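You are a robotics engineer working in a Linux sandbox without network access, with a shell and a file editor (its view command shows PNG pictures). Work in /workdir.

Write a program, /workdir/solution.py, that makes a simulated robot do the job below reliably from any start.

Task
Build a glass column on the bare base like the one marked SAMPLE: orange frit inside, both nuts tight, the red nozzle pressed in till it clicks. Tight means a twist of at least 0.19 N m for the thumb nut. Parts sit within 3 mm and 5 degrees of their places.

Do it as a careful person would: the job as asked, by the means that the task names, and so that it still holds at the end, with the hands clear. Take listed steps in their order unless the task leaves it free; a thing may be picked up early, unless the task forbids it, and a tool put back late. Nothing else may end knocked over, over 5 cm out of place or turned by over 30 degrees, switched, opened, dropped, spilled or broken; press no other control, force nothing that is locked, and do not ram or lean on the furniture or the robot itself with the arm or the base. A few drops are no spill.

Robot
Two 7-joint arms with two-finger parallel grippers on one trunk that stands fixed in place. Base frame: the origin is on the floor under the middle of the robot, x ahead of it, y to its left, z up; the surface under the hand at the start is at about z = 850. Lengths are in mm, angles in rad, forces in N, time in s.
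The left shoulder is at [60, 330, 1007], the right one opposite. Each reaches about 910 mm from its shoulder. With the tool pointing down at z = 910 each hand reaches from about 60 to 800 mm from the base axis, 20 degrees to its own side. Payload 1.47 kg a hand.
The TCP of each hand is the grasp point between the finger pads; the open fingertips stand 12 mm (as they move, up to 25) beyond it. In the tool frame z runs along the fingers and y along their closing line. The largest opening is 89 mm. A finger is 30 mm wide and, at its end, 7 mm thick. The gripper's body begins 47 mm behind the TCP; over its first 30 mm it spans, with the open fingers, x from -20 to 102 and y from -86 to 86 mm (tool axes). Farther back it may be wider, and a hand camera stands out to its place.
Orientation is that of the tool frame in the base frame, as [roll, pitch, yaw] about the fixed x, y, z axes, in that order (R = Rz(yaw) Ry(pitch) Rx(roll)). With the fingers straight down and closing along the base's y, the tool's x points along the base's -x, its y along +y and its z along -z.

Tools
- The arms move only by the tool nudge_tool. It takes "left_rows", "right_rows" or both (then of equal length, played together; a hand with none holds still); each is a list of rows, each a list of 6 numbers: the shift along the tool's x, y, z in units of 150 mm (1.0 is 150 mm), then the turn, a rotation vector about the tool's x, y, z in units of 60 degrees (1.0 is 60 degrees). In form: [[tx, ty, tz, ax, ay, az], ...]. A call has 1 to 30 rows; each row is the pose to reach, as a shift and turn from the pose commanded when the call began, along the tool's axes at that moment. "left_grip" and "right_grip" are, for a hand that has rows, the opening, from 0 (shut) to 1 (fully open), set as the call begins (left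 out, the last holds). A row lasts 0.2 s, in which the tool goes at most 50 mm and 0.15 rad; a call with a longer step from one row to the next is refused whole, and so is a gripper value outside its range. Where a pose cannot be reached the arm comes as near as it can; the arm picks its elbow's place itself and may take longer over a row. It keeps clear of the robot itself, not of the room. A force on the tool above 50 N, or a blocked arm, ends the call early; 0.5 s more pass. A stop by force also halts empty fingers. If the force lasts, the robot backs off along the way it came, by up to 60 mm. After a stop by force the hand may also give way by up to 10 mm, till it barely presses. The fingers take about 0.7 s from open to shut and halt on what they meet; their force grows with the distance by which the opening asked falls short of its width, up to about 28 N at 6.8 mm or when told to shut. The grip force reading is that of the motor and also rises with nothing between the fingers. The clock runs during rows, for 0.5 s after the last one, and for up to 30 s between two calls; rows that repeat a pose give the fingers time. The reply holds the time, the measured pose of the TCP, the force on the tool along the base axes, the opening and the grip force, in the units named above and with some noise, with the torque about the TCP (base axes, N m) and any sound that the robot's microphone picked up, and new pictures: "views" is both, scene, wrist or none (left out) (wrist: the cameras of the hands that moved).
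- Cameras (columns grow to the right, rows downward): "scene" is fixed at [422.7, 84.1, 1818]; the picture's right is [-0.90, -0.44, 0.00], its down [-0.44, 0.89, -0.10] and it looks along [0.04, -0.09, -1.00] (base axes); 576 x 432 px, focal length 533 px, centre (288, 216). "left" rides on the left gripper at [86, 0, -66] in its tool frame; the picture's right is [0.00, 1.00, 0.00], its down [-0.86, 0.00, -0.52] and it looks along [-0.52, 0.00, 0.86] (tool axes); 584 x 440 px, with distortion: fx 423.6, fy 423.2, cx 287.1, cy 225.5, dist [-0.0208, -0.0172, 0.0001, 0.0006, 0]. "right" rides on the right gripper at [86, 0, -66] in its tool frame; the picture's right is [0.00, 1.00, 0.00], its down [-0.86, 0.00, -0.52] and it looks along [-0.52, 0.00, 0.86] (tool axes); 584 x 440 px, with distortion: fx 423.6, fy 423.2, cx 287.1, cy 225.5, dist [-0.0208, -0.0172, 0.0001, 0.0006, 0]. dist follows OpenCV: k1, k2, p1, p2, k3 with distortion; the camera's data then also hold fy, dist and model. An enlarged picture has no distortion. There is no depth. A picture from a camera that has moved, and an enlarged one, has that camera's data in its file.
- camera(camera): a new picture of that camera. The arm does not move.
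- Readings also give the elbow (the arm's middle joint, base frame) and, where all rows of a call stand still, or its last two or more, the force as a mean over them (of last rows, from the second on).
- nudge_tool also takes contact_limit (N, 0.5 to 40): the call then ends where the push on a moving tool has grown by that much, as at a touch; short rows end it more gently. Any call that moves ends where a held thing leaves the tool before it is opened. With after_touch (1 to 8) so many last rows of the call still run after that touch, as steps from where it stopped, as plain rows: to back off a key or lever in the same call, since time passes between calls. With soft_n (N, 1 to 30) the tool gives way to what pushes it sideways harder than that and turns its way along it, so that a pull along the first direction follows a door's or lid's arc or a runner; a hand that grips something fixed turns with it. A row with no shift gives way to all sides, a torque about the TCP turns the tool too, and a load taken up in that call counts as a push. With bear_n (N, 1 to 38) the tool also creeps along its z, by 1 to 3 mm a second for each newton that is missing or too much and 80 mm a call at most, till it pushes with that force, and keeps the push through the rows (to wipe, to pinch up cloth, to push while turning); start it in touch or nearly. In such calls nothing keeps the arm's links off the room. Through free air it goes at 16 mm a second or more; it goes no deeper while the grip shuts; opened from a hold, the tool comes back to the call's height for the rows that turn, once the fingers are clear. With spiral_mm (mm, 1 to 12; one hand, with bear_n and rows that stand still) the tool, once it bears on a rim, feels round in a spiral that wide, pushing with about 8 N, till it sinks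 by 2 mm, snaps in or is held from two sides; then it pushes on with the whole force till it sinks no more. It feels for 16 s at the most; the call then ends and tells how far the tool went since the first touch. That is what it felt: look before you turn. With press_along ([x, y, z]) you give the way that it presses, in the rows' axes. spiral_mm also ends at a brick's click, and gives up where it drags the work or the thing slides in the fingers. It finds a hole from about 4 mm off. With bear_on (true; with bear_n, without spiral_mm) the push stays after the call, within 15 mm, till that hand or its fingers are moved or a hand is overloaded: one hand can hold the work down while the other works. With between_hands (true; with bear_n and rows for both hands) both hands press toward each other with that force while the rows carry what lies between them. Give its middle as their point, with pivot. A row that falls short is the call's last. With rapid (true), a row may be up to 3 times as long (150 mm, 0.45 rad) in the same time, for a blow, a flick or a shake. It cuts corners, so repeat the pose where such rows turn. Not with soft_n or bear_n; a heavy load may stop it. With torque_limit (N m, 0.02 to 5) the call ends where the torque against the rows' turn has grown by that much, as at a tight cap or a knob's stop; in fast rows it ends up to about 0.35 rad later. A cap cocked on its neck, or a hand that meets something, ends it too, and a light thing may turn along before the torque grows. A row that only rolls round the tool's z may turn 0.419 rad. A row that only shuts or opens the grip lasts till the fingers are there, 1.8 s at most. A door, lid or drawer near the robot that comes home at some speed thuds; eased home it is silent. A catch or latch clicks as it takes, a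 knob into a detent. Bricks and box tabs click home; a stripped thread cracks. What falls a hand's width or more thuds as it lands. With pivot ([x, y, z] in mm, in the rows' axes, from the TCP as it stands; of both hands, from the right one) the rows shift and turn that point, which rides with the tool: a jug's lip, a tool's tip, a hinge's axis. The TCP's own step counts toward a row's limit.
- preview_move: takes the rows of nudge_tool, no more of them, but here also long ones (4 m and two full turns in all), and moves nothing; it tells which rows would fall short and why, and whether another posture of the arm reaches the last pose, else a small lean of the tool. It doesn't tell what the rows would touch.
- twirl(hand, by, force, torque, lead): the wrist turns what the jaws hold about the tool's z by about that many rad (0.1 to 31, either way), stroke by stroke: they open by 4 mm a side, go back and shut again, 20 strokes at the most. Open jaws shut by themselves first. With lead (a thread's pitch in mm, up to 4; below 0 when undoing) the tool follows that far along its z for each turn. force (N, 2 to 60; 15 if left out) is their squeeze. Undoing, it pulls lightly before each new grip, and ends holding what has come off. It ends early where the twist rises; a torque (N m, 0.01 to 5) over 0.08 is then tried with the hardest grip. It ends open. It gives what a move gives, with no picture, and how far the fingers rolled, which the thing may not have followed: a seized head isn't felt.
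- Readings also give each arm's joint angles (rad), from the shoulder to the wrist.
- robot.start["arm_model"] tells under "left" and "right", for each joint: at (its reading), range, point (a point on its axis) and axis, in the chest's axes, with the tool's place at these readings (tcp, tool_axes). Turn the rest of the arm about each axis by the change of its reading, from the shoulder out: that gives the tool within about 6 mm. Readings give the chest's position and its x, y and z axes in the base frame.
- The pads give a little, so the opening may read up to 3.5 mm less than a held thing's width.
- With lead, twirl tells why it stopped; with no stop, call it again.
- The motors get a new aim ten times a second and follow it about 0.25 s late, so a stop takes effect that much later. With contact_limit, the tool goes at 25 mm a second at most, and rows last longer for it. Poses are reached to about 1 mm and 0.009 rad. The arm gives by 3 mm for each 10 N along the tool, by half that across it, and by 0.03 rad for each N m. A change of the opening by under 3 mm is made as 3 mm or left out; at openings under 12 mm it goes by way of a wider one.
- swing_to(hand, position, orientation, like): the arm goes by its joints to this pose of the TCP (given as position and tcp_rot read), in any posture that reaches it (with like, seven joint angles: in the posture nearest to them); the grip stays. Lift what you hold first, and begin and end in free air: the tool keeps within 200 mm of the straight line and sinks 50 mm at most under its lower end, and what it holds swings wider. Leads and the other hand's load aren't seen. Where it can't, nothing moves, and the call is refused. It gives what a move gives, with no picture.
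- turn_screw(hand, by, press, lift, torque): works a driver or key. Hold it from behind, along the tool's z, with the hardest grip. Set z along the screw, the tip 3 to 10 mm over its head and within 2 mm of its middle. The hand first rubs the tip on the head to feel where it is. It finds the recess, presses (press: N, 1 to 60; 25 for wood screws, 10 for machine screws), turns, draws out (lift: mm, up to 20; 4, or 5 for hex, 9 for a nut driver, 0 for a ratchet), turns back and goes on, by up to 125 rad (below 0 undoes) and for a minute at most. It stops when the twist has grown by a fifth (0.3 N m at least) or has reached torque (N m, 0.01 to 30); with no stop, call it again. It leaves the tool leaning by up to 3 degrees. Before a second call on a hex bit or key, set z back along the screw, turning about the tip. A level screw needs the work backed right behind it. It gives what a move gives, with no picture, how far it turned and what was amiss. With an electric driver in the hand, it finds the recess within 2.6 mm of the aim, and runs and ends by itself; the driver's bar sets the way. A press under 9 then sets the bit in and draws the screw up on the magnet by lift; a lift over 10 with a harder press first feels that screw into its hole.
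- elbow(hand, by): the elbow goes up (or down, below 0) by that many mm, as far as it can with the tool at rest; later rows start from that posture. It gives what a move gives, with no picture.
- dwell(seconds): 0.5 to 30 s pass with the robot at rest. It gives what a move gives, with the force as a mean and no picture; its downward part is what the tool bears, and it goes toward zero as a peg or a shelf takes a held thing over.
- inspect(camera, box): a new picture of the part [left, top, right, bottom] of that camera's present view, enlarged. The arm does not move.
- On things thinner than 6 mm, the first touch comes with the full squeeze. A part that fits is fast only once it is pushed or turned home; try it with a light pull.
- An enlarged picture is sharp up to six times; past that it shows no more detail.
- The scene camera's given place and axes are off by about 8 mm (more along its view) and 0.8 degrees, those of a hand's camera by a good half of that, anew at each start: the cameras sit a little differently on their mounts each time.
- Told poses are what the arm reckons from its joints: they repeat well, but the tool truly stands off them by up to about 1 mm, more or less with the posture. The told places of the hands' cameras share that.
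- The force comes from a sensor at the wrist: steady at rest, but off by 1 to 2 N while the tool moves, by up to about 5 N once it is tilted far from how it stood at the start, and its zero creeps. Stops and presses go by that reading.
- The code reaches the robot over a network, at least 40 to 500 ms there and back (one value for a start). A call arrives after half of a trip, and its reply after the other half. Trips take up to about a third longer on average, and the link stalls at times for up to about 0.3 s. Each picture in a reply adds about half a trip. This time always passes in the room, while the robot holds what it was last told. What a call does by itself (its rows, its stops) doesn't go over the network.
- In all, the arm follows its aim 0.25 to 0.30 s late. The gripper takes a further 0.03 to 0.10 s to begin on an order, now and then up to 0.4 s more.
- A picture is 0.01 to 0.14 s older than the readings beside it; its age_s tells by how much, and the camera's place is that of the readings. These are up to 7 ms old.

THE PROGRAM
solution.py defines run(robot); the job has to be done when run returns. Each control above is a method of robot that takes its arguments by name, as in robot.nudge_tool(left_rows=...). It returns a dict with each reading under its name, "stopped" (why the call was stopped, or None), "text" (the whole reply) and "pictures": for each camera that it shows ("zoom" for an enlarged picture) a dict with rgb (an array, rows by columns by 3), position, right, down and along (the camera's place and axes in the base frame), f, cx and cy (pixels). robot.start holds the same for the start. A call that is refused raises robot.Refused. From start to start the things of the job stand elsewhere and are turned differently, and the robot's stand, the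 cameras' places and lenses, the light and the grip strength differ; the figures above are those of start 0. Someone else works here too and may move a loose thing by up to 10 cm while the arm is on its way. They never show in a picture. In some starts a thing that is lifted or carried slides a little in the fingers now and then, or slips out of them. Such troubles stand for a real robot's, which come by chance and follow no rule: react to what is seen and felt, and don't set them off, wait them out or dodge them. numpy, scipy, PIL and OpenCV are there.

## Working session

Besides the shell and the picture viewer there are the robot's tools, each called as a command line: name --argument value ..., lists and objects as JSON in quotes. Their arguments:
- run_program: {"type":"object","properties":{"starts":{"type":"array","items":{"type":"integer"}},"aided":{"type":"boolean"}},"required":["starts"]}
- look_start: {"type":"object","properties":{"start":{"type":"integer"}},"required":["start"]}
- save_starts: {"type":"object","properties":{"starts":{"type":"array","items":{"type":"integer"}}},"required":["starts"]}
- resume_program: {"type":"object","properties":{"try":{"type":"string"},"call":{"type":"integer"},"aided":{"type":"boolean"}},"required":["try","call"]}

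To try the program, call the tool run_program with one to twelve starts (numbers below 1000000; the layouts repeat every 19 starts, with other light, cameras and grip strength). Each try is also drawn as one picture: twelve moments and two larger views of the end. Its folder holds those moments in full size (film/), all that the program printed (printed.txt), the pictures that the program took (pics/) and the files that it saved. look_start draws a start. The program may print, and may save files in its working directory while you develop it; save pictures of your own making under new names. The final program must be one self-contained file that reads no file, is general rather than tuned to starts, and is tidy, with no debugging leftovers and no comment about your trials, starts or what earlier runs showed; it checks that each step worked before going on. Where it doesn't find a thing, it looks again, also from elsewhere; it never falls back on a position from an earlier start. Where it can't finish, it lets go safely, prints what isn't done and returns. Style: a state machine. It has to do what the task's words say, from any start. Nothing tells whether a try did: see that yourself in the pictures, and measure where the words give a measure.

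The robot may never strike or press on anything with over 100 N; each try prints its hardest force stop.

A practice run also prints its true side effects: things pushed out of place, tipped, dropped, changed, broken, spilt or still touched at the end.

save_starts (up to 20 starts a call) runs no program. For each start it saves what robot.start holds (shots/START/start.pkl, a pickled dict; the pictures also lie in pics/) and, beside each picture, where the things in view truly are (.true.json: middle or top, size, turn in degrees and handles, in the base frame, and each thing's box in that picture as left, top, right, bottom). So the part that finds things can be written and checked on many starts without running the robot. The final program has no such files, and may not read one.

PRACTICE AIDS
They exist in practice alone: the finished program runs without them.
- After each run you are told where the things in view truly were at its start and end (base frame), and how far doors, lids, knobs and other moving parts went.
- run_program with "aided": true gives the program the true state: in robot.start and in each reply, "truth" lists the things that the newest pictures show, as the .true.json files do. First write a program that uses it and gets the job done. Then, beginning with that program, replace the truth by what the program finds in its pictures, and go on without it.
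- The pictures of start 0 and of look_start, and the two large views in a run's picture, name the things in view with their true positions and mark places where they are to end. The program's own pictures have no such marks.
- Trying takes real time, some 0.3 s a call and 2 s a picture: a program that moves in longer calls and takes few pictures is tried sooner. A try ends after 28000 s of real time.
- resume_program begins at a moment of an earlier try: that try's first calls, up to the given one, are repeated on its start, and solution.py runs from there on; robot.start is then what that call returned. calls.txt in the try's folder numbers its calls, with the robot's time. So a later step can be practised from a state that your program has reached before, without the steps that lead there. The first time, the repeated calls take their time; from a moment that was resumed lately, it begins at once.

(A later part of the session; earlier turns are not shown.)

View /workdir/v/m0.png

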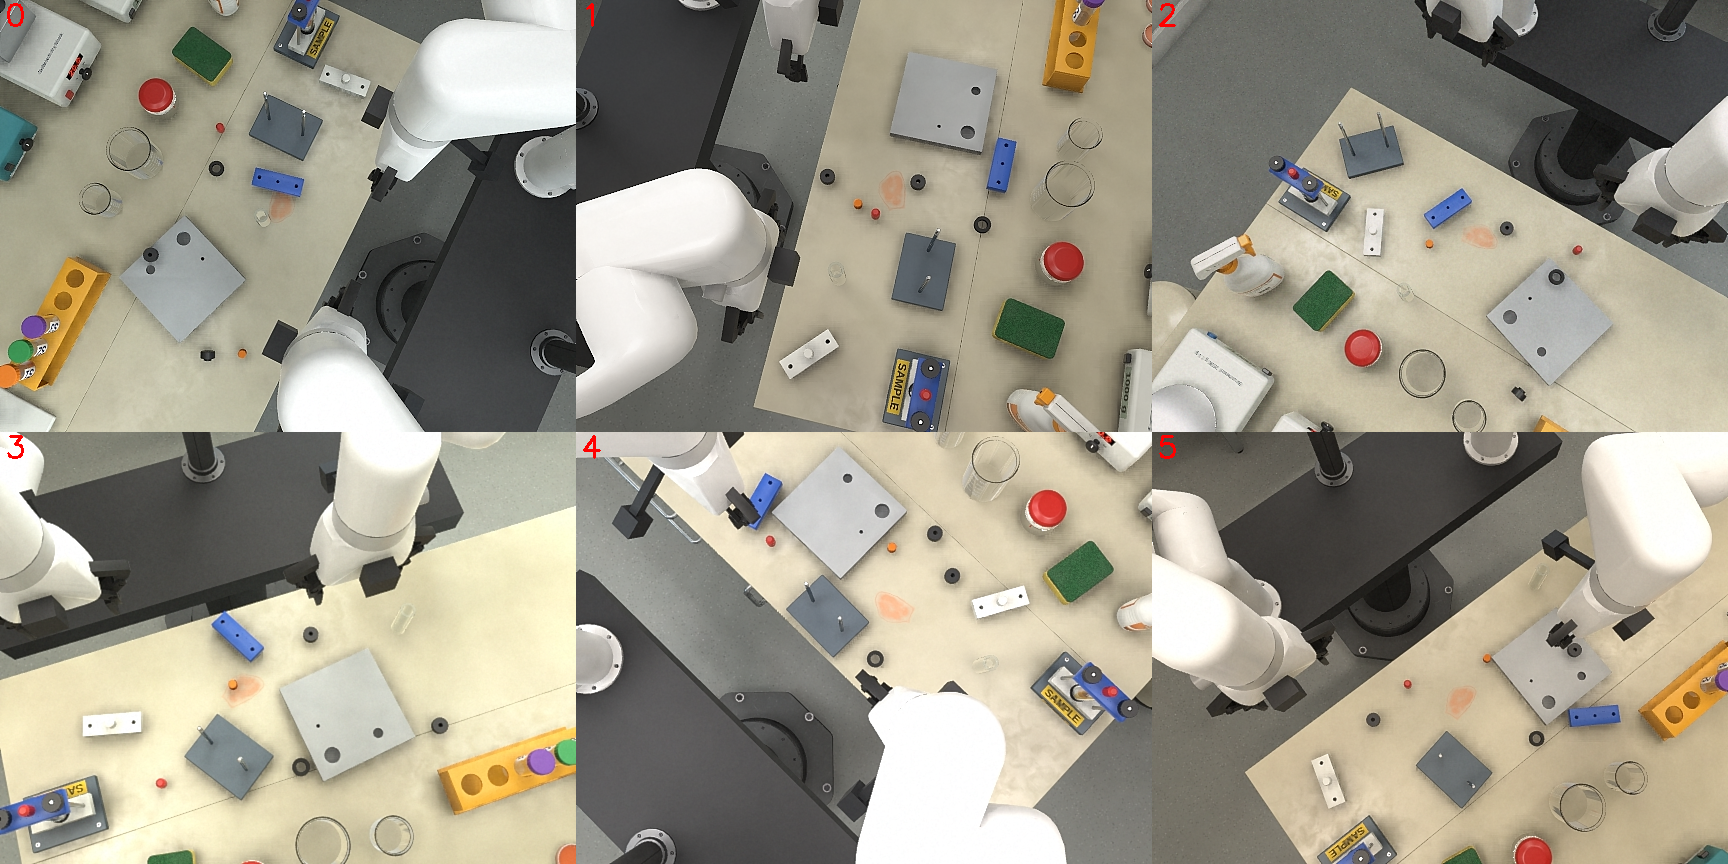

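View /workdir/v/m1.png

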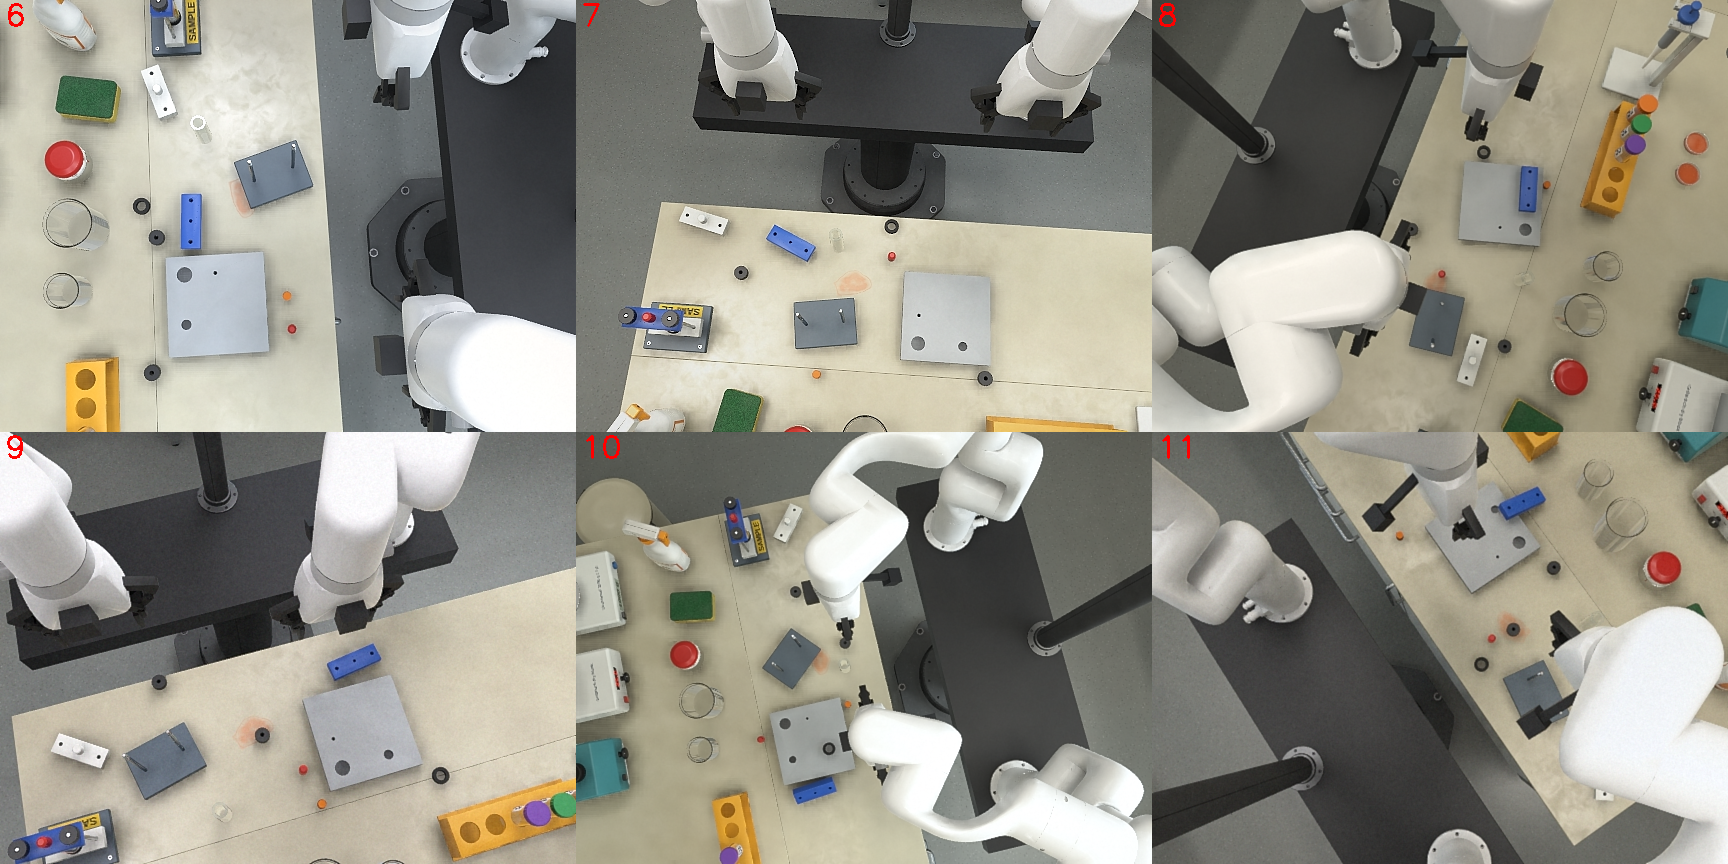

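View /workdir/v/m2.png

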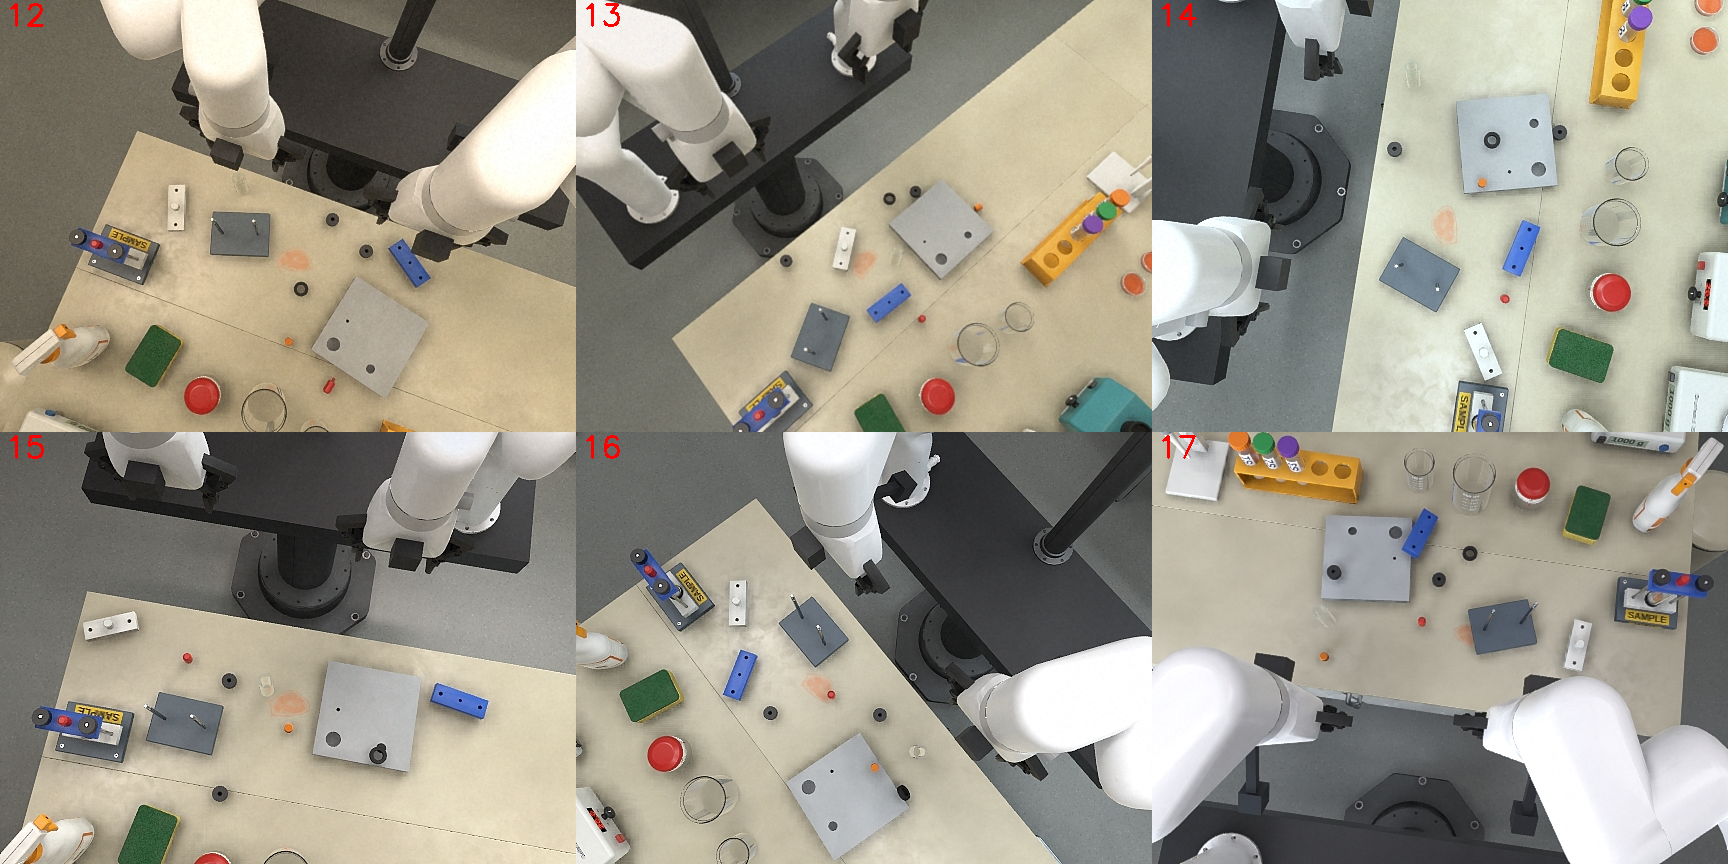

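```bash
cd /workdir; mkdir -p dev; cat > dev/lib0.py <<'E'
import numpy as np, cv2, pickle
from scipy.spatial.transform import Rotation as Rot
from PIL import Image
def unit(v):
    v=np.asarray(v,float); return v/np.linalg.norm(v)
def Rz(a): return Rot.from_euler('z',a).as_matrix()
DOWN=np.diag([-1.,1,-1])
CAM=np.array([86.,0,-66]); CAMR=np.array([[0,1,0],[-.856,0,-.517],[-.517,0,.856]]).T
class Bot:
    def __init__(s,robot):
        s.r=robot; s.last=robot.start
    def pose(s,h):
        return np.array(s.last[h+'_position'],float),Rot.from_euler('xyz',s.last[h+'_tcp_rot']).as_matrix()
    def rows(s,h,p,R,step=45,astep=.14):
        p0,R0=s.pose(h)
        d=R0.T@(np.asarray(p,float)-p0); w=Rot.from_matrix(R0.T@R).as_rotvec()
        n=int(max(1,np.ceil(np.linalg.norm(d)/step),np.ceil(np.linalg.norm(w)/astep)))
        return [list(map(float,np.r_[d/150,w/np.radians(60)]*k/n)) for k in range(1,n+1)]
    def move(s,h,p,R=None,grip=None,step=45,astep=.14,**kw):
        if R is None: R=s.pose(h)[1]
        while True:
            rows=s.rows(h,p,R,step,astep)
            a={h+'_rows':rows[:30]}
            if grip is not None: a[h+'_grip']=grip
            s.last=s.r.nudge_tool(**a,**kw)
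            if len(rows)<=30 or s.last['stopped']: break
        if s.last['stopped']: print('stopped',s.last['stopped'])
        return s.last
    def campose(s,target,dist,az,el):
        al=np.array([np.cos(az)*np.cos(el),np.sin(az)*np.cos(el),-np.sin(el)])
        right=np.array([-np.sin(az),np.cos(az),0]); down=np.cross(al,right)
        Rc=np.c_[right,down,al]; R=Rc@CAMR.T
        R=Rot.from_matrix(R).as_matrix()
        return np.asarray(target)-dist*al-R@CAM,R
def proj(pic,P):
    d=np.asarray(P,float)-pic['position']
    z=d@pic['along']; return np.stack([pic['cx']+pic['f']*(d@pic['right'])/z,pic['cy']+pic['f']*(d@pic['down'])/z],-1)
def back(pic,u,v,z):
    r=pic['along']+pic['right']*(u-pic['cx'])/pic['f']+pic['down']*(v-pic['cy'])/pic['f']
    return pic['position']+r*(z-pic['position'][2])/r[2]
E
python3 -c "
exec(open('dev/lib0.py').read())
d=pickle.load(open('shots/7/start.pkl','rb'))
p=d['pictures']['scene']
print(back(p,680-576,327,862),back(p,650-576,317,1010))
d=pickle.load(open('shots/13/start.pkl','rb'))
p=d['pictures']['scene']
print(back(p,760-576,414,1010))
"
cat dev/lib0.py > solution.py; cat >> solution.py <<'E'
def run(robot):
    b=Bot(robot)
    print([m for m in dir(robot) if not m.startswith('_')])
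    S=np.array([620,-385,930.])
    def snap(name,T,half):
        r=robot.camera(camera='right'); pic=r['pictures']['right']
        u,v=proj(pic,T)
        r=robot.inspect(camera='right',box=[int(max(0,u-half)),int(max(0,v-half)),int(min(584,u+half)),int(min(440,v+half))])
        z=r['pictures']['zoom']
        pickle.dump((pic,z),open(name+'.pkl','wb'))
        print(name,{k:(v.shape if k=='rgb' else v) for k,v in z.items()}); print(r['text'])
    p,R=b.campose(S,260,np.radians(-15),np.radians(45)); print(p)
    r=b.move('right',p,R); print(r['text']); print({k:v for k,v in r.items() if k not in('text','pictures')})
    snap('a',S,150)
    p,R=b.campose(S,240,np.radians(-15),np.radians(20)); print(p)
    r=b.move('right',p,R); print(r['text'])
    snap('b',S,160)
    snap('c',S+[0,0,55],70)
    snap('d',S+[0,0,-40],70)
E
```

```text
[ 649.47521588 -377.49862401  862.        ] [ 649.41628019 -374.86506153 1010.        ]
[ 645.02280485 -367.86578517 1010.        ]
```

```bash
cd /workdir; sed -i 's/S=np.array(\[620,-385,930.\])/S=np.array([650,-372,935.])/' solution.py
```

```text
(no output)
```

run_program --starts '[7]' --aided true

```text
start 7: the program ran to its end; ended at 8 s after 10 calls; force stops 0; side effects: none; picture: runs/003_start7/film.png
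truly, at the start (base frame, mm): column base middle [625.0, -105.0, 927.0], turned -82.0 degrees; outlet block middle [447.0, -355.0, 866.0], turned 76.0 degrees; seal ring middle [431.0, 7.0, 854.0], turned 15.0 degrees; column tube middle [477.0, -94.0, 892.0], turned -49.0 degrees; frit middle [715.0, -112.0, 858.0], turned -162.0 degrees; inlet block middle [481.0, -182.0, 862.0], turned -115.0 degrees; thumb nut middle [702.0, 186.0, 858.0], turned -129.0 degrees; thumb nut middle [543.0, -270.0, 858.0], turned 89.0 degrees; inlet nozzle middle [495.0, 9.0, 865.0], turned -30.0 degrees; column parts board middle [600.0, 115.0, 858.0], turned -90.0 degrees
truly, at the end (base frame, mm): column base middle [625.0, -105.0, 927.0], turned -82.0 degrees; outlet block middle [447.0, -355.0, 866.0], turned 76.0 degrees; seal ring middle [431.0, 7.0, 854.0], turned 15.0 degrees; column tube middle [477.0, -94.0, 892.0], turned -49.0 degrees; frit middle [715.0, -112.0, 858.0], turned -162.0 degrees; inlet block middle [481.0, -182.0, 862.0], turned -115.0 degrees; thumb nut middle [702.0, 186.0, 858.0], turned -129.0 degrees; thumb nut middle [543.0, -270.0, 858.0], turned 89.0 degrees; inlet nozzle middle [495.0, 9.0, 865.0], turned -30.0 degrees; lab cleaner bottle trigger middle [793.0, -345.0, 1030.0], turned to -0.0 degrees (shut 0.0, open 20.0); lab cleaner bottle middle [820.0, -360.0, 962.0], turned -30.0 degrees; sponge middle [800.0, -240.0, 866.0]; dial middle [830.0, -130.0, 898.0], turned to 0.0 degrees (shut 0.0, open 355.0); column parts board middle [600.0, 115.0, 858.0], turned -90.0 degrees; kitchen timer middle [830.0, -130.0, 867.0], turned -90.0 degrees; beaker middle [810.0, -20.0, 898.0], turned -90.0 degrees
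truly, parts that move: lab cleaner bottle trigger turns from 0 (shut) to 20 (open) degrees: -0 at the start, -0 to -0 on the way, -0 at the end; dial turns from 0 (shut) to 355 (open) degrees: 0 at the start, 0 to 0 on the way, 0 at the end
0.0, 355.0]}, {'name': 'column parts board', 'centre': [600.0, 115.0, 858.0], 'size': [160.0, 160.0, 16.0], 'yaw': -90.0, 'tilt': 0, 'foot_top_z': [850.0, 866.0]}, {'name': 'kitchen timer', 'centre': [830.0, -130.0, 867.0], 'size': [62.0, 62.0, 34.0], 'yaw': -90.0, 'tilt': 0, 'foot_top_z': [850.0, 884.0]}, {'name': 'beaker', 'centre': [810.0, -20.0, 898.0], 'size': [75.0, 75.0, 96.0], 'yaw': -90.0, 'tilt': 0, 'foot_top_z': [850.0, 946.0]}]}
a {'position': array([ 473.1, -325.5, 1118.3]), 'right': array([0.2607, 0.9654, 0.0035]), 'down': array([ 0.6816, -0.1867,  0.7075]), 'along': array([ 0.6838, -0.182 , -0.7067]), 'f': 620.4, 'cx': 290.8, 'cy': 223.6, 'age_s': 0.093, 'rgb': (443, 584, 3)}
1.46 times; it has an f, cx and cy of its own
[ 536.84144893 -341.67925763 1019.66735285]
clock: 4.8
left_position: [350.6, 174.9, 1150.6]
left_tcp_rot: [-3.142, 0.003, 3.14]
left_ft_force: [-0.3, 0.1, -0.1]
left_wrist_torque: [-0.02, -0.05, 0.01]
left_grip_width: 88.7
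left_grasp_force: 0.0
left_joint angles: [0.824, -0.475, -0.23, 1.948, -0.106, 1.655, -2.534]
left_elbow: [9.1, 403.1, 1291.1]
right_position: [536.9, -341.2, 1019.2]
right_tcp_rot: [-3.142, 0.682, 2.88]
right_ft_force: [-0.3, -0.2, 0.3]
right_wrist_torque: [0.02, 0.01, 0.03]
right_grip_width: 88.7
right_grasp_force: 0.1
right_joint angles: [0.738, -0.475, -0.689, 2.477, -0.991, 0.557, -2.133]
right_elbow: [10.0, -421.0, 1286.0]
right joints allow a turn about the tool's z of: [6.283, -1.047]
chest position: [-0.0, 0.1, 1007.1]
chest axes: [[1.0, 0.0, 0.0], [0.0, 1.0, 0.0], [0.0, 0.0, 1.0]]
b {'position': array([ 433.6, -314.7, 1016. ]), 'right': array([2.586e-01, 9.659e-01, 8.000e-04]), 'down': array([ 0.3285, -0.0887,  0.9404]), 'along': array([ 0.9084, -0.2429, -0.3403]), 'f': 581.0, 'cx': 292.2, 'cy': 222.0, 'age_s': 0.077, 'rgb': (443, 584, 3)}
1.37 times; it has an f, cx and cy of its own
c {'position': array([ 433.7, -314.7, 1016. ]), 'right': array([2.587e-01, 9.659e-01, 6.000e-04]), 'down': array([ 0.3287, -0.0886,  0.9403]), 'along': array([ 0.9083, -0.2431, -0.3404]), 'f': 1331.5, 'cx': 289.3, 'cy': -93.0, 'age_s': 0.091, 'rgb': (443, 584, 3)}
3.14 times; it has an f, cx and cy of its own
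d {'position': array([ 433.7, -314.7, 1016. ]), 'right': array([2.587e-01, 9.659e-01, 6.000e-04]), 'down': array([ 0.3287, -0.0886,  0.9403]), 'along': array([ 0.9084, -0.2431, -0.3404]), 'f': 1334.7, 'cx': 289.1, 'cy': 422.3, 'age_s': 0.077, 'rgb': (443, 584, 3)}
3.15 times; it has an f, cx and cy of its own
```

```bash
cd /workdir; ls -R runs/003_start7; head -c 3500 runs/003_start7/printed.txt; cat runs/003_start7/calls.txt | cut -c1-200; python3 -c "
import pickle,numpy as np
from PIL import Image
z=[pickle.load(open(f'runs/003_start7/{n}.pkl','rb'))[1]['rgb'] for n in 'abcd']
Image.fromarray(np.vstack([np.hstack(z[:2]),np.hstack(z[2:])])).save('v/a.png')"
```

```text
runs/003_start7:
a.pkl
b.pkl
c.pkl
calls.txt
d.pkl
film
film.png
pics
printed.txt
solution.py

runs/003_start7/film:
00_0s.png
01_0s.png
02_0s.png
03_5s.png
04_5s.png
05_5s.png
06_5s.png
07_5s.png
08_5s.png
09_8s.png
10_8s.png
11_8s.png

runs/003_start7/pics:
000_left.json
000_left.png
000_right.json
000_right.png
000_scene.json
000_scene.png
002_right.json
002_right.png
003_zoom.json
003_zoom.png
005_right.json
005_right.png
007_zoom.json
007_zoom.png
008_right.json
008_right.png
009_zoom.json
009_zoom.png
010_right.json
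010_right.png
011_zoom.json
011_zoom.png
['Refused', 'start']
[ 568.34599841 -350.12087621 1075.38669517]
clock: 2.3
left_position: [350.6, 175.0, 1150.6]
left_tcp_rot: [-3.142, 0.003, 3.14]
left_ft_force: [0.0, -0.1, 0.2]
left_wrist_torque: [0.02, 0.01, 0.0]
left_grip_width: 88.7
left_grasp_force: 0.2
left_joint angles: [0.824, -0.475, -0.23, 1.948, -0.106, 1.655, -2.534]
left_elbow: [9.1, 403.1, 1291.1]
right_position: [568.4, -350.1, 1076.0]
right_tcp_rot: [3.138, 0.241, 2.876]
right_ft_force: [-0.1, 0.0, 0.1]
right_wrist_torque: [0.0, 0.0, 0.01]
right_grip_width: 88.7
right_grasp_force: 0.0
right_joint angles: [1.054, -0.169, -0.991, 1.892, -0.237, 1.121, -2.745]
right_elbow: [87.9, -370.0, 1300.9]
right joints allow a turn about the tool's z of: [5.76, -0.873]
chest position: [-0.0, 0.1, 1007.1]
chest axes: [[1.0, 0.0, 0.0], [0.0, 1.0, 0.0], [0.0, 0.0, 1.0]]
{'stopped': None, 'clock': 2.3, 'left_position': [350.6, 175.0, 1150.6], 'left_tcp_rot': [-3.142, 0.003, 3.14], 'left_ft_force': [0.0, -0.1, 0.2], 'left_wrist_torque': [0.02, 0.01, 0.0], 'left_grip_width': 88.7, 'left_grasp_force': 0.2, 'left_joint angles': [0.824, -0.475, -0.23, 1.948, -0.106, 1.655, -2.534], 'left_elbow': [9.1, 403.1, 1291.1], 'right_position': [568.4, -350.1, 1076.0], 'right_tcp_rot': [3.138, 0.241, 2.876], 'right_ft_force': [-0.1, 0.0, 0.1], 'right_wrist_torque': [0.0, 0.0, 0.01], 'right_grip_width': 88.7, 'right_grasp_force': 0.0, 'right_joint angles': [1.054, -0.169, -0.991, 1.892, -0.237, 1.121, -2.745], 'right_elbow': [87.9, -370.0, 1300.9], "right joints allow a turn about the tool's z of": [5.76, -0.873], 'chest position': [-0.0, 0.1, 1007.1], 'chest axes': [[1.0, 0.0, 0.0], [0.0, 1.0, 0.0], [0.0, 0.0, 1.0]], 'truth': [{'name': 'column base', 'centre': [625.0, -105.0, 927.0], 'size': [112.0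, 84.0, 155.0], 'yaw': -82.0, 'tilt': 0, 'foot_top_z': [850.0, 1005.0]}, {'name': 'outlet block', 'centre': [447.0, -355.0, 866.0], 'size': [90.0, 32.0, 32.0], 'yaw': 76.0, 'tilt': 0, 'foot_top_z': [850.0, 882.0]}, {'name': 'seal ring', 'centre': [431.0, 7.0, 854.0], 'size': [28.0, 28.0, 8.0], 'yaw': 15.0, 'tilt': 0, 'foot_top_z': [850.0, 858.0]}, {'name': 'column tube', 'centre': [477.0, -94.0, 892.0], 'size': [24.0, 24.0, 85.0], 'yaw': -49.0, 'tilt': 0, 'foot_top_z': [850.0, 935.0]}, {'name': 'frit', 'centre': [715.0, -112.0, 858.0], 'size': [14.0, 14.0, 16.0], 'yaw': -162.0, 'tilt': 0, 'foot_top_z': [850.0, 866.0]}, {'name': 'inlet block', 'centre': [481.0, -182.0, 862.0], 'size': [90.0, 32.0, 24.0], 'yaw': -115.0, 'tilt': 0, 'foot_top_z': [850.0, 874.0]}, {'name': 'thumb nut', 'centre': [702.0, 186.0, 858.0], 'size': [25.0, 25.0, 16.0], 'yaw': -129.0, 'tilt': 0, 'foot_top_z': [850.0, 866.0]}, {'name': 'thumb nut', 'centre': [543.0, -270.0, 858.0], 'size': [25.0, 25.0, 16.0], 'yaw': 89.0, 'tilt': 0, 'foot_top_z': [850.0, 866.0]}, {'name': 'inlet nozzle', 'centre': [495.0, 9.0, 865.0], 'size': [14.0, 14.0, 31.0], 'yaw': -30.0, 'tilt': 0, 'foot_top_z': [850.0, 881.0]}, {'name': 'lab cleaner bottle trigger', 'centre': [793.0, -345.0, 1030.0], 'handles': [[787.0, -341.0, 1025.0]], 'moves': 'turns', 'axis': [-0.5, -0.87, 0.0], 'pivot': [797.0, -347.0, 1053.0], 'now': -0.0, 'shut_open': [0.0, 20.0]}, {'name': 'lab cleaner bottle', 'centre': [820.0, -360.0, 962.0], 'size': [99.0, 52.0, 225.0], 'yaw': -30.0, 'tilt': 0, 'foot_top_z': [850.0, 1075.0]}, {'name': 'sponge', 'centre': [800.0, -240.0, 866.0], 'corners': [[849.0, -218.0, 853.0], [761.0, -203.0, 853.0], [751.0, -262.0, 867.0], [839.0, -277.0, 879.0]], '1 2.3 s nudge_tool
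2 2.6 s camera
3 3.0 s inspect
4 4.8 s nudge_tool
5 5.1 s camera
6 5.5 s inspect
7 5.9 s camera
8 6.4 s inspect
9 6.8 s camera
10 7.2 s inspect
```

View /workdir/v/a.png

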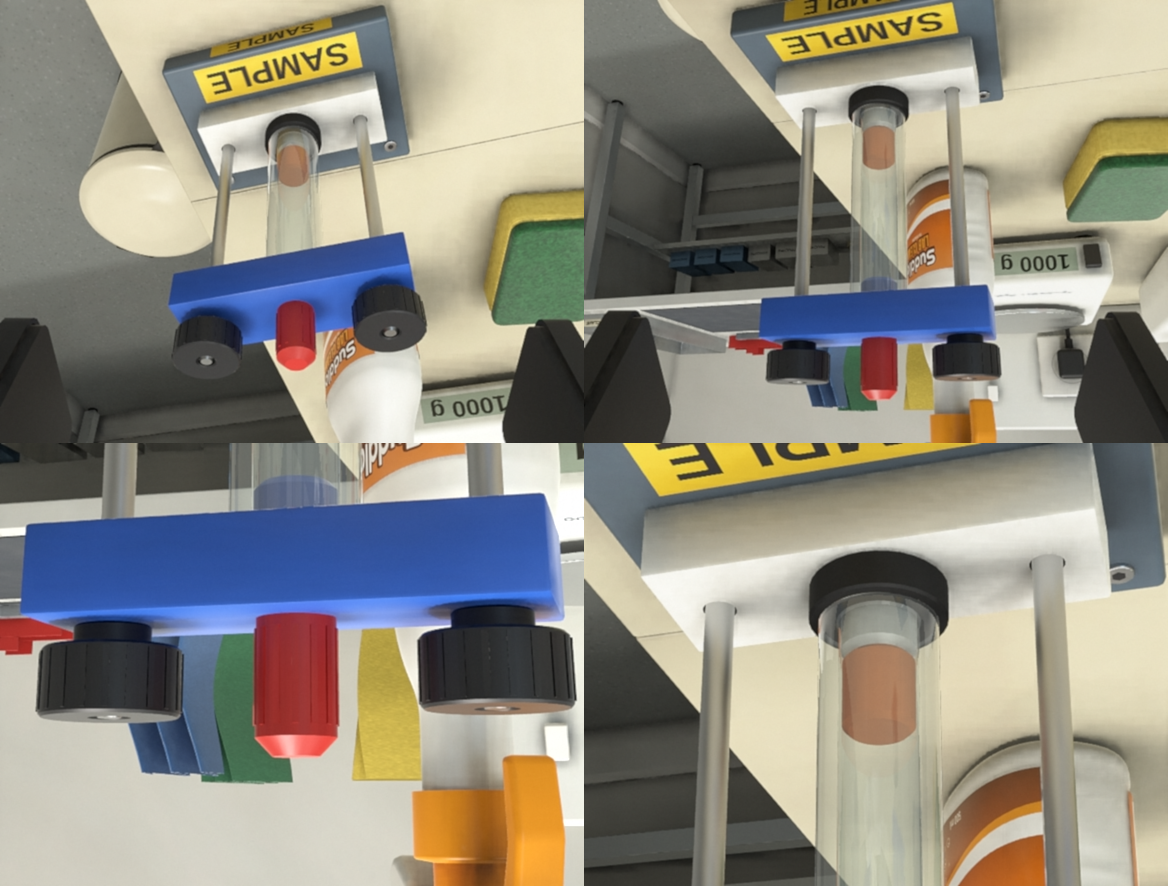

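```bash
cd /workdir; cat dev/lib0.py > solution.py; cat >> solution.py <<'E'
def run(robot):
    b=Bot(robot)
    T=robot.start['truth']
    def snap(h,name,T,mm):
        p,R=b.pose(h); c=p+R@CAM; Rc=R@CAMR
        pic=dict(position=c,right=Rc[:,0],down=Rc[:,1],along=Rc[:,2],f=robot.start['pictures'][h]['f'],cx=robot.start['pictures'][h]['cx'],cy=robot.start['pictures'][h]['cy'])
        u,v=proj(pic,T); half=mm*pic['f']/np.linalg.norm(T-c)
        r=robot.inspect(camera=h,box=[int(max(0,u-half)),int(max(0,v-half)),int(min(584,u+half)),int(min(440,v+half))])
        pickle.dump(r['pictures']['zoom'],open(name+'.pkl','wb'))
    k=0
    b.move('left',[350,300,1150])
    for t in T:
        n=t['name']
        if n in('outlet block','seal ring','column tube','frit','inlet block','thumb nut','inlet nozzle','column base') and t['centre'][1]<100:
            c=np.array(t['centre'])
            mm={'outlet block':42,'inlet block':42,'column tube':45,'column base':85}.get(n,22)
            for j,(el,dist) in enumerate([(80,260 if n!='column base' else 300),(35,300)]):
                p,R=b.campose(c,dist,np.radians(10),np.radians(el))
                b.move('right',[*b.pose('right')[0][:2],1100])
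                b.move('right',[*p[:2],1100],R)
                b.move('right',p,R); print(n,p,b.pose('right')[0])
                snap('right',f'{n}{j}',c,mm)
                if n=='column base': snap('right',f'rods{j}',c+[0,0,65],35)
E
```

```text
(no output)
```

run_program --starts '[7]' --aided true

```text
start 7: the program ran to its end; ended at 95 s after 67 calls; force stops 0; side effects: none; picture: runs/004_start7/film.png
truly, at the start (base frame, mm): column base middle [625.0, -105.0, 927.0], turned -82.0 degrees; outlet block middle [447.0, -355.0, 866.0], turned 76.0 degrees; seal ring middle [431.0, 7.0, 854.0], turned 15.0 degrees; column tube middle [477.0, -94.0, 892.0], turned -49.0 degrees; frit middle [715.0, -112.0, 858.0], turned -162.0 degrees; inlet block middle [481.0, -182.0, 862.0], turned -115.0 degrees; thumb nut middle [702.0, 186.0, 858.0], turned -129.0 degrees; thumb nut middle [543.0, -270.0, 858.0], turned 89.0 degrees; inlet nozzle middle [495.0, 9.0, 865.0], turned -30.0 degrees; column parts board middle [600.0, 115.0, 858.0], turned -90.0 degrees
truly, at the end (base frame, mm): column base middle [625.0, -105.0, 927.0], turned -82.0 degrees; outlet block middle [447.0, -355.0, 866.0], turned 76.0 degrees; seal ring middle [431.0, 7.0, 854.0], turned 15.0 degrees; column tube middle [477.0, -94.0, 892.0], turned -49.0 degrees; frit middle [715.0, -112.0, 858.0], turned -162.0 degrees; inlet block middle [481.0, -182.0, 862.0], turned -115.0 degrees; thumb nut middle [702.0, 186.0, 858.0], turned -129.0 degrees; thumb nut middle [543.0, -270.0, 858.0], turned 89.0 degrees; inlet nozzle middle [495.0, 9.0, 865.0], turned -30.0 degrees; column parts board middle [600.0, 115.0, 858.0], turned -90.0 degrees
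truly, parts that move: lab cleaner bottle trigger turns from 0 (shut) to 20 (open) degrees: -0 at the start, -0 to -0 on the way, -0 at the end; dial turns from 0 (shut) to 355 (open) degrees: 0 at the start, 0 to 0 on the way, 0 at the end
column base [ 629.26422891 -104.24810139 1129.87732296] [ 568.7 -123.7 1099.8]
column base [ 486.7387523  -129.37918836 1073.51771132] [ 486.7 -129.9 1074.3]
outlet block [ 458.10463178 -353.04195381 1029.48501284] [ 458.5 -354.  1028.4]
outlet block [ 308.7387523  -379.37918836 1012.51771132] [ 307.8 -378.7 1012.5]
seal ring [ 442.10463178    8.95804619 1017.48501284] [ 442.     9.5 1017.9]
seal ring [ 292.7387523   -17.37918836 1000.51771132] [ 292.2  -15.4 1000. ]
column tube [ 488.10463178  -92.04195381 1055.48501284] [ 488.3  -91.4 1055.8]
column tube [ 338.7387523  -118.37918836 1038.51771132] [ 338.5 -118.8 1038.2]
frit [ 726.10463178 -110.04195381 1021.48501284] [ 602.4 -113.4 1098.3]
frit [ 576.7387523  -136.37918836 1004.51771132] [ 576.5 -136.1 1003.2]
inlet block [ 492.10463178 -180.04195381 1025.48501284] [ 491.  -179.5 1025.6]
inlet block [ 342.7387523  -206.37918836 1008.51771132] [ 343.7 -206.3 1008.9]
thumb nut [ 554.10463178 -268.04195381 1021.48501284] [ 553.2 -267.6 1021.7]
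thumb nut [ 404.7387523  -294.37918836 1004.51771132] [ 404.1 -294.1 1004.6]
inlet nozzle [ 506.10463178   10.95804619 1028.48501284] [ 506.4   11.5 1029.8]
inlet nozzle [ 356.7387523   -15.37918836 1011.51771132] [ 356.7  -15.2 1011.2]
```

```bash
cd /workdir; cat > dev/sheet.py <<'E'
import pickle,numpy as np,sys,cv2,glob
from PIL import Image
def sheet(ims,out,cols=4,w=440,names=None,flip=True):
    L=[]
    h=int(w*0.76)
    for i,im in enumerate(ims):
        if flip: im=im[::-1,::-1]
        s=min(w/im.shape[1],h/im.shape[0])
        im=cv2.resize(np.ascontiguousarray(im),None,fx=s,fy=s,interpolation=cv2.INTER_AREA if s<1 else cv2.INTER_CUBIC)
        c=np.zeros((h,w,3),np.uint8); c[:im.shape[0],:im.shape[1]]=im[:h,:w]
        if names: cv2.putText(c,str(names[i]),(3,14),0,.5,(255,0,255),1)
        L.append(c)
    while len(L)%cols: L.append(L[0]*0)
    Image.fromarray(np.vstack([np.hstack(L[i:i+cols]) for i in range(0,len(L),cols)])).save(out)
if __name__=='__main__':
    f=sys.argv[4:]
    sheet([pickle.load(open(x,'rb'))['rgb'] if x.endswith('pkl') else np.array(Image.open(x).convert('RGB')) for x in f],sys.argv[1],int(sys.argv[2]),int(sys.argv[3]),[x.split('/')[-1] for x in f])
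E
python3 dev/sheet.py v/a.png 5 380 runs/004_start7/*.pkl
```

```text
(no output)
```

View /workdir/v/a.png

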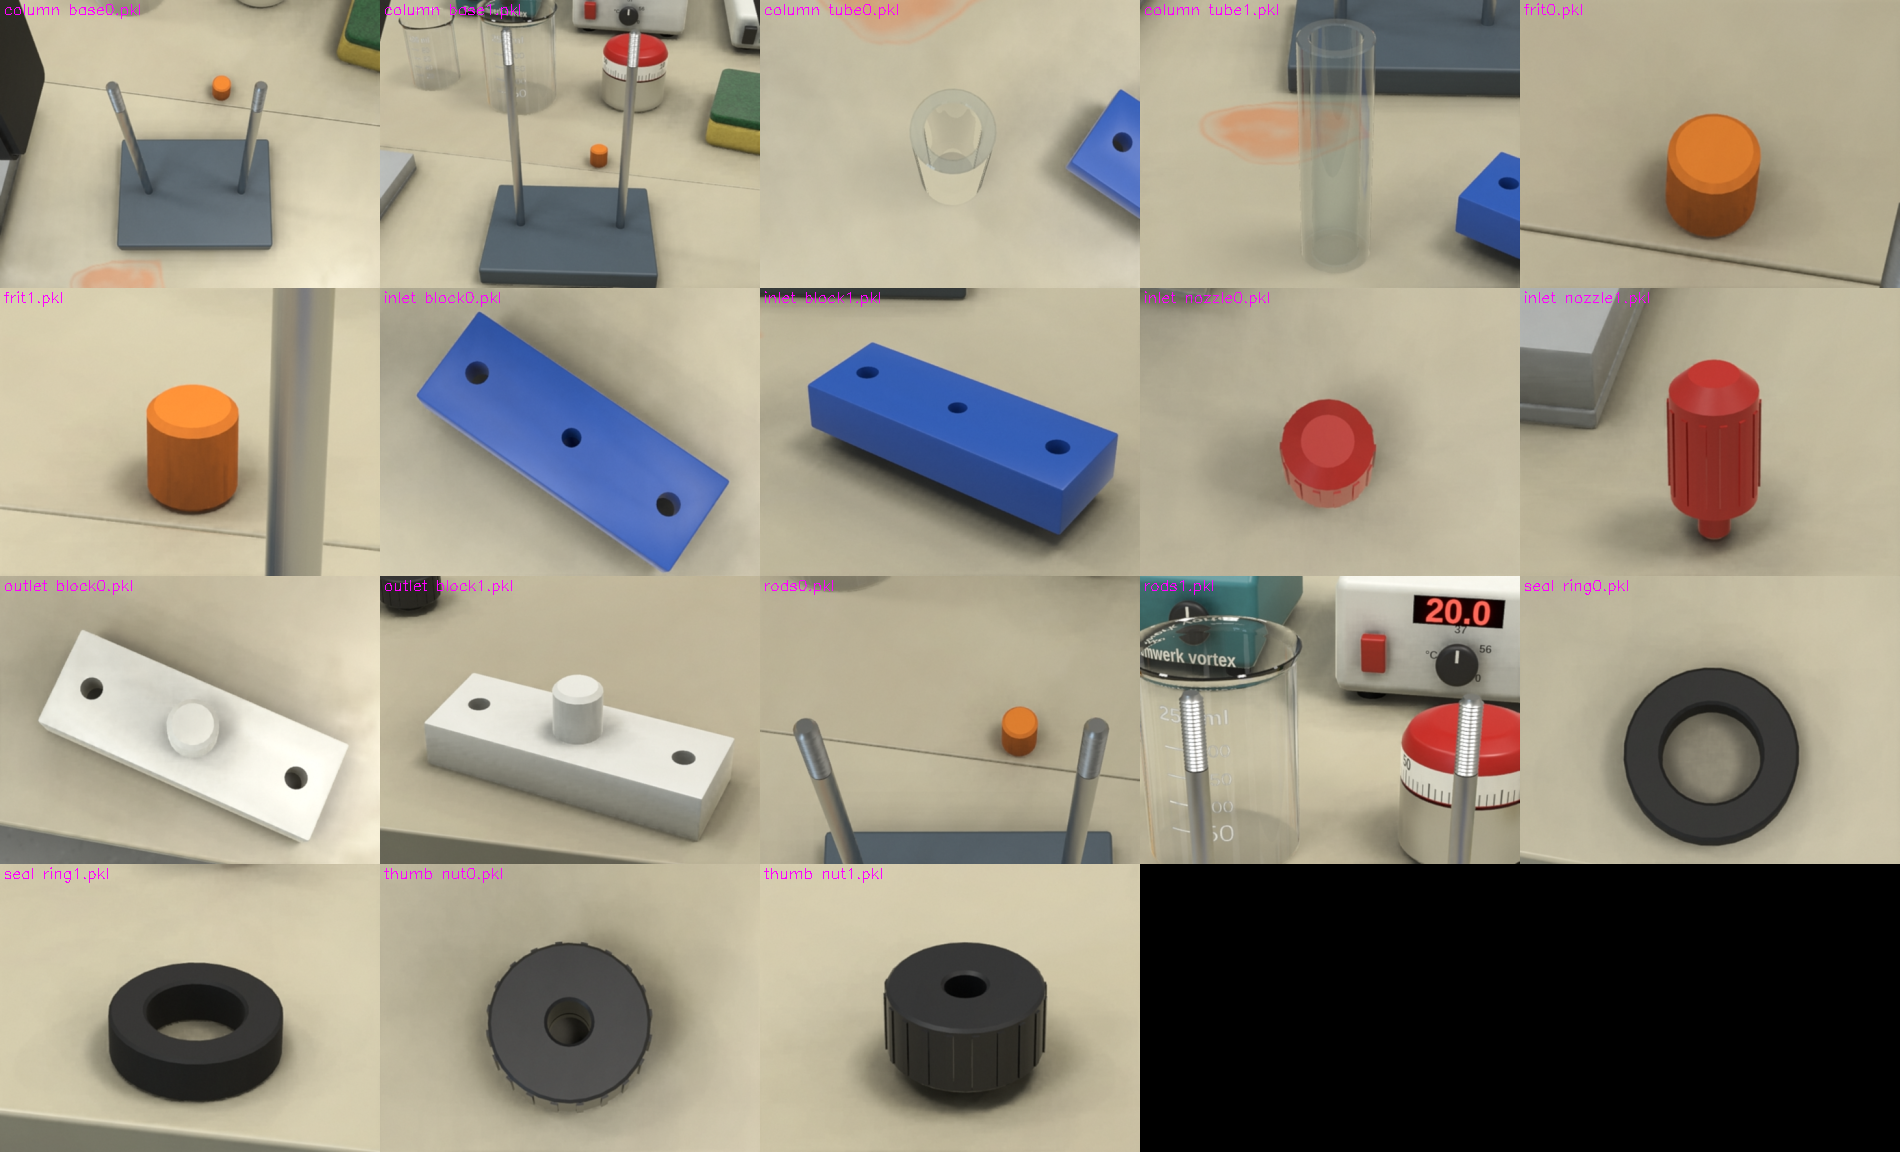

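View /workdir/runs/004_start7/film.png

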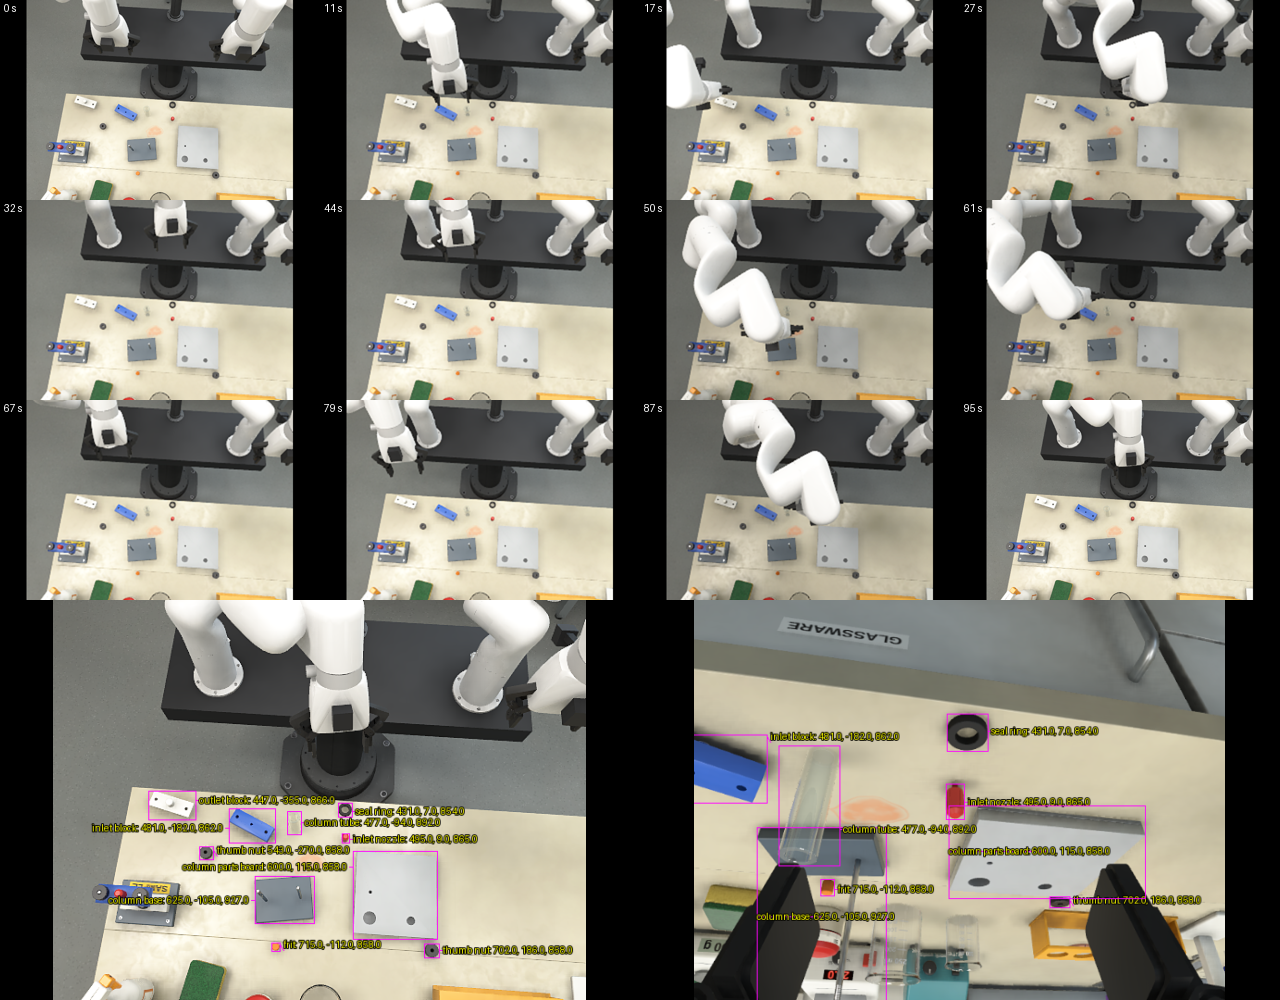

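```bash
cd /workdir; cat dev/lib0.py > solution.py; cat >> solution.py <<'E'
def run(robot):
    b=Bot(robot)
    def save(name,r,k):
        pickle.dump(dict(r['pictures'][k],reading={a:v for a,v in b.last.items() if a not in('pictures','truth','text')}),open(name+'.pkl','wb'))
    P=np.array([450,-120,1080.])
    b.move('right',P,DOWN)
    p,R=b.campose(P+[-10,0,70],330,np.radians(-90),np.radians(5))
    print(robot.preview_move(left_rows=b.rows('left',p,R))['text'])
    b.move('left',[420,180,1150],Rz(np.radians(130))@DOWN)
    b.move('left',[420,180,1150],Rz(np.radians(270))@DOWN)
    r=robot.preview_move(left_rows=b.rows('left',p,R)); print({k:v for k,v in r.items() if k!='truth'})
    b.move('left',p,R); print(p,b.pose('left')[0],b.last['left_joint angles'])
    for g in (1,0.3):
        b.move('right',P,DOWN,grip=g)
        save(f'side{g}',robot.camera(camera='left'),'left')
    save(f'sidez',robot.inspect(camera='left',box=[120,90,460,350]),'zoom')
    for g in (1,0.55,0.3,0):
        b.move('right',P,Rz(np.radians(-270 if 0 else -90))@DOWN,grip=g)
        b.move('right',P,grip=g)
        save(f'front{g}',robot.inspect(camera='left',box=[120,90,460,350]),'zoom')
        save(f'own{g}',robot.camera(camera='right'),'right')
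        print(g,b.last['right_grip_width'],b.last['right_grasp_force'])
    # small move behaviour
    for d in [0,0,.3,.3,.3,.3,.3,.3,-.3,-.3,-.3,-.3,-.3,-.3,1,-1,2,-2,0,0]:
        b.last=robot.nudge_tool(right_rows=[[d/150,0,0,0,0,0]])
        print(d,b.last['clock'],b.last['right_position'],b.last['right_tcp_rot'],b.last['right_ft_force'])
E
```

```text
(no output)
```

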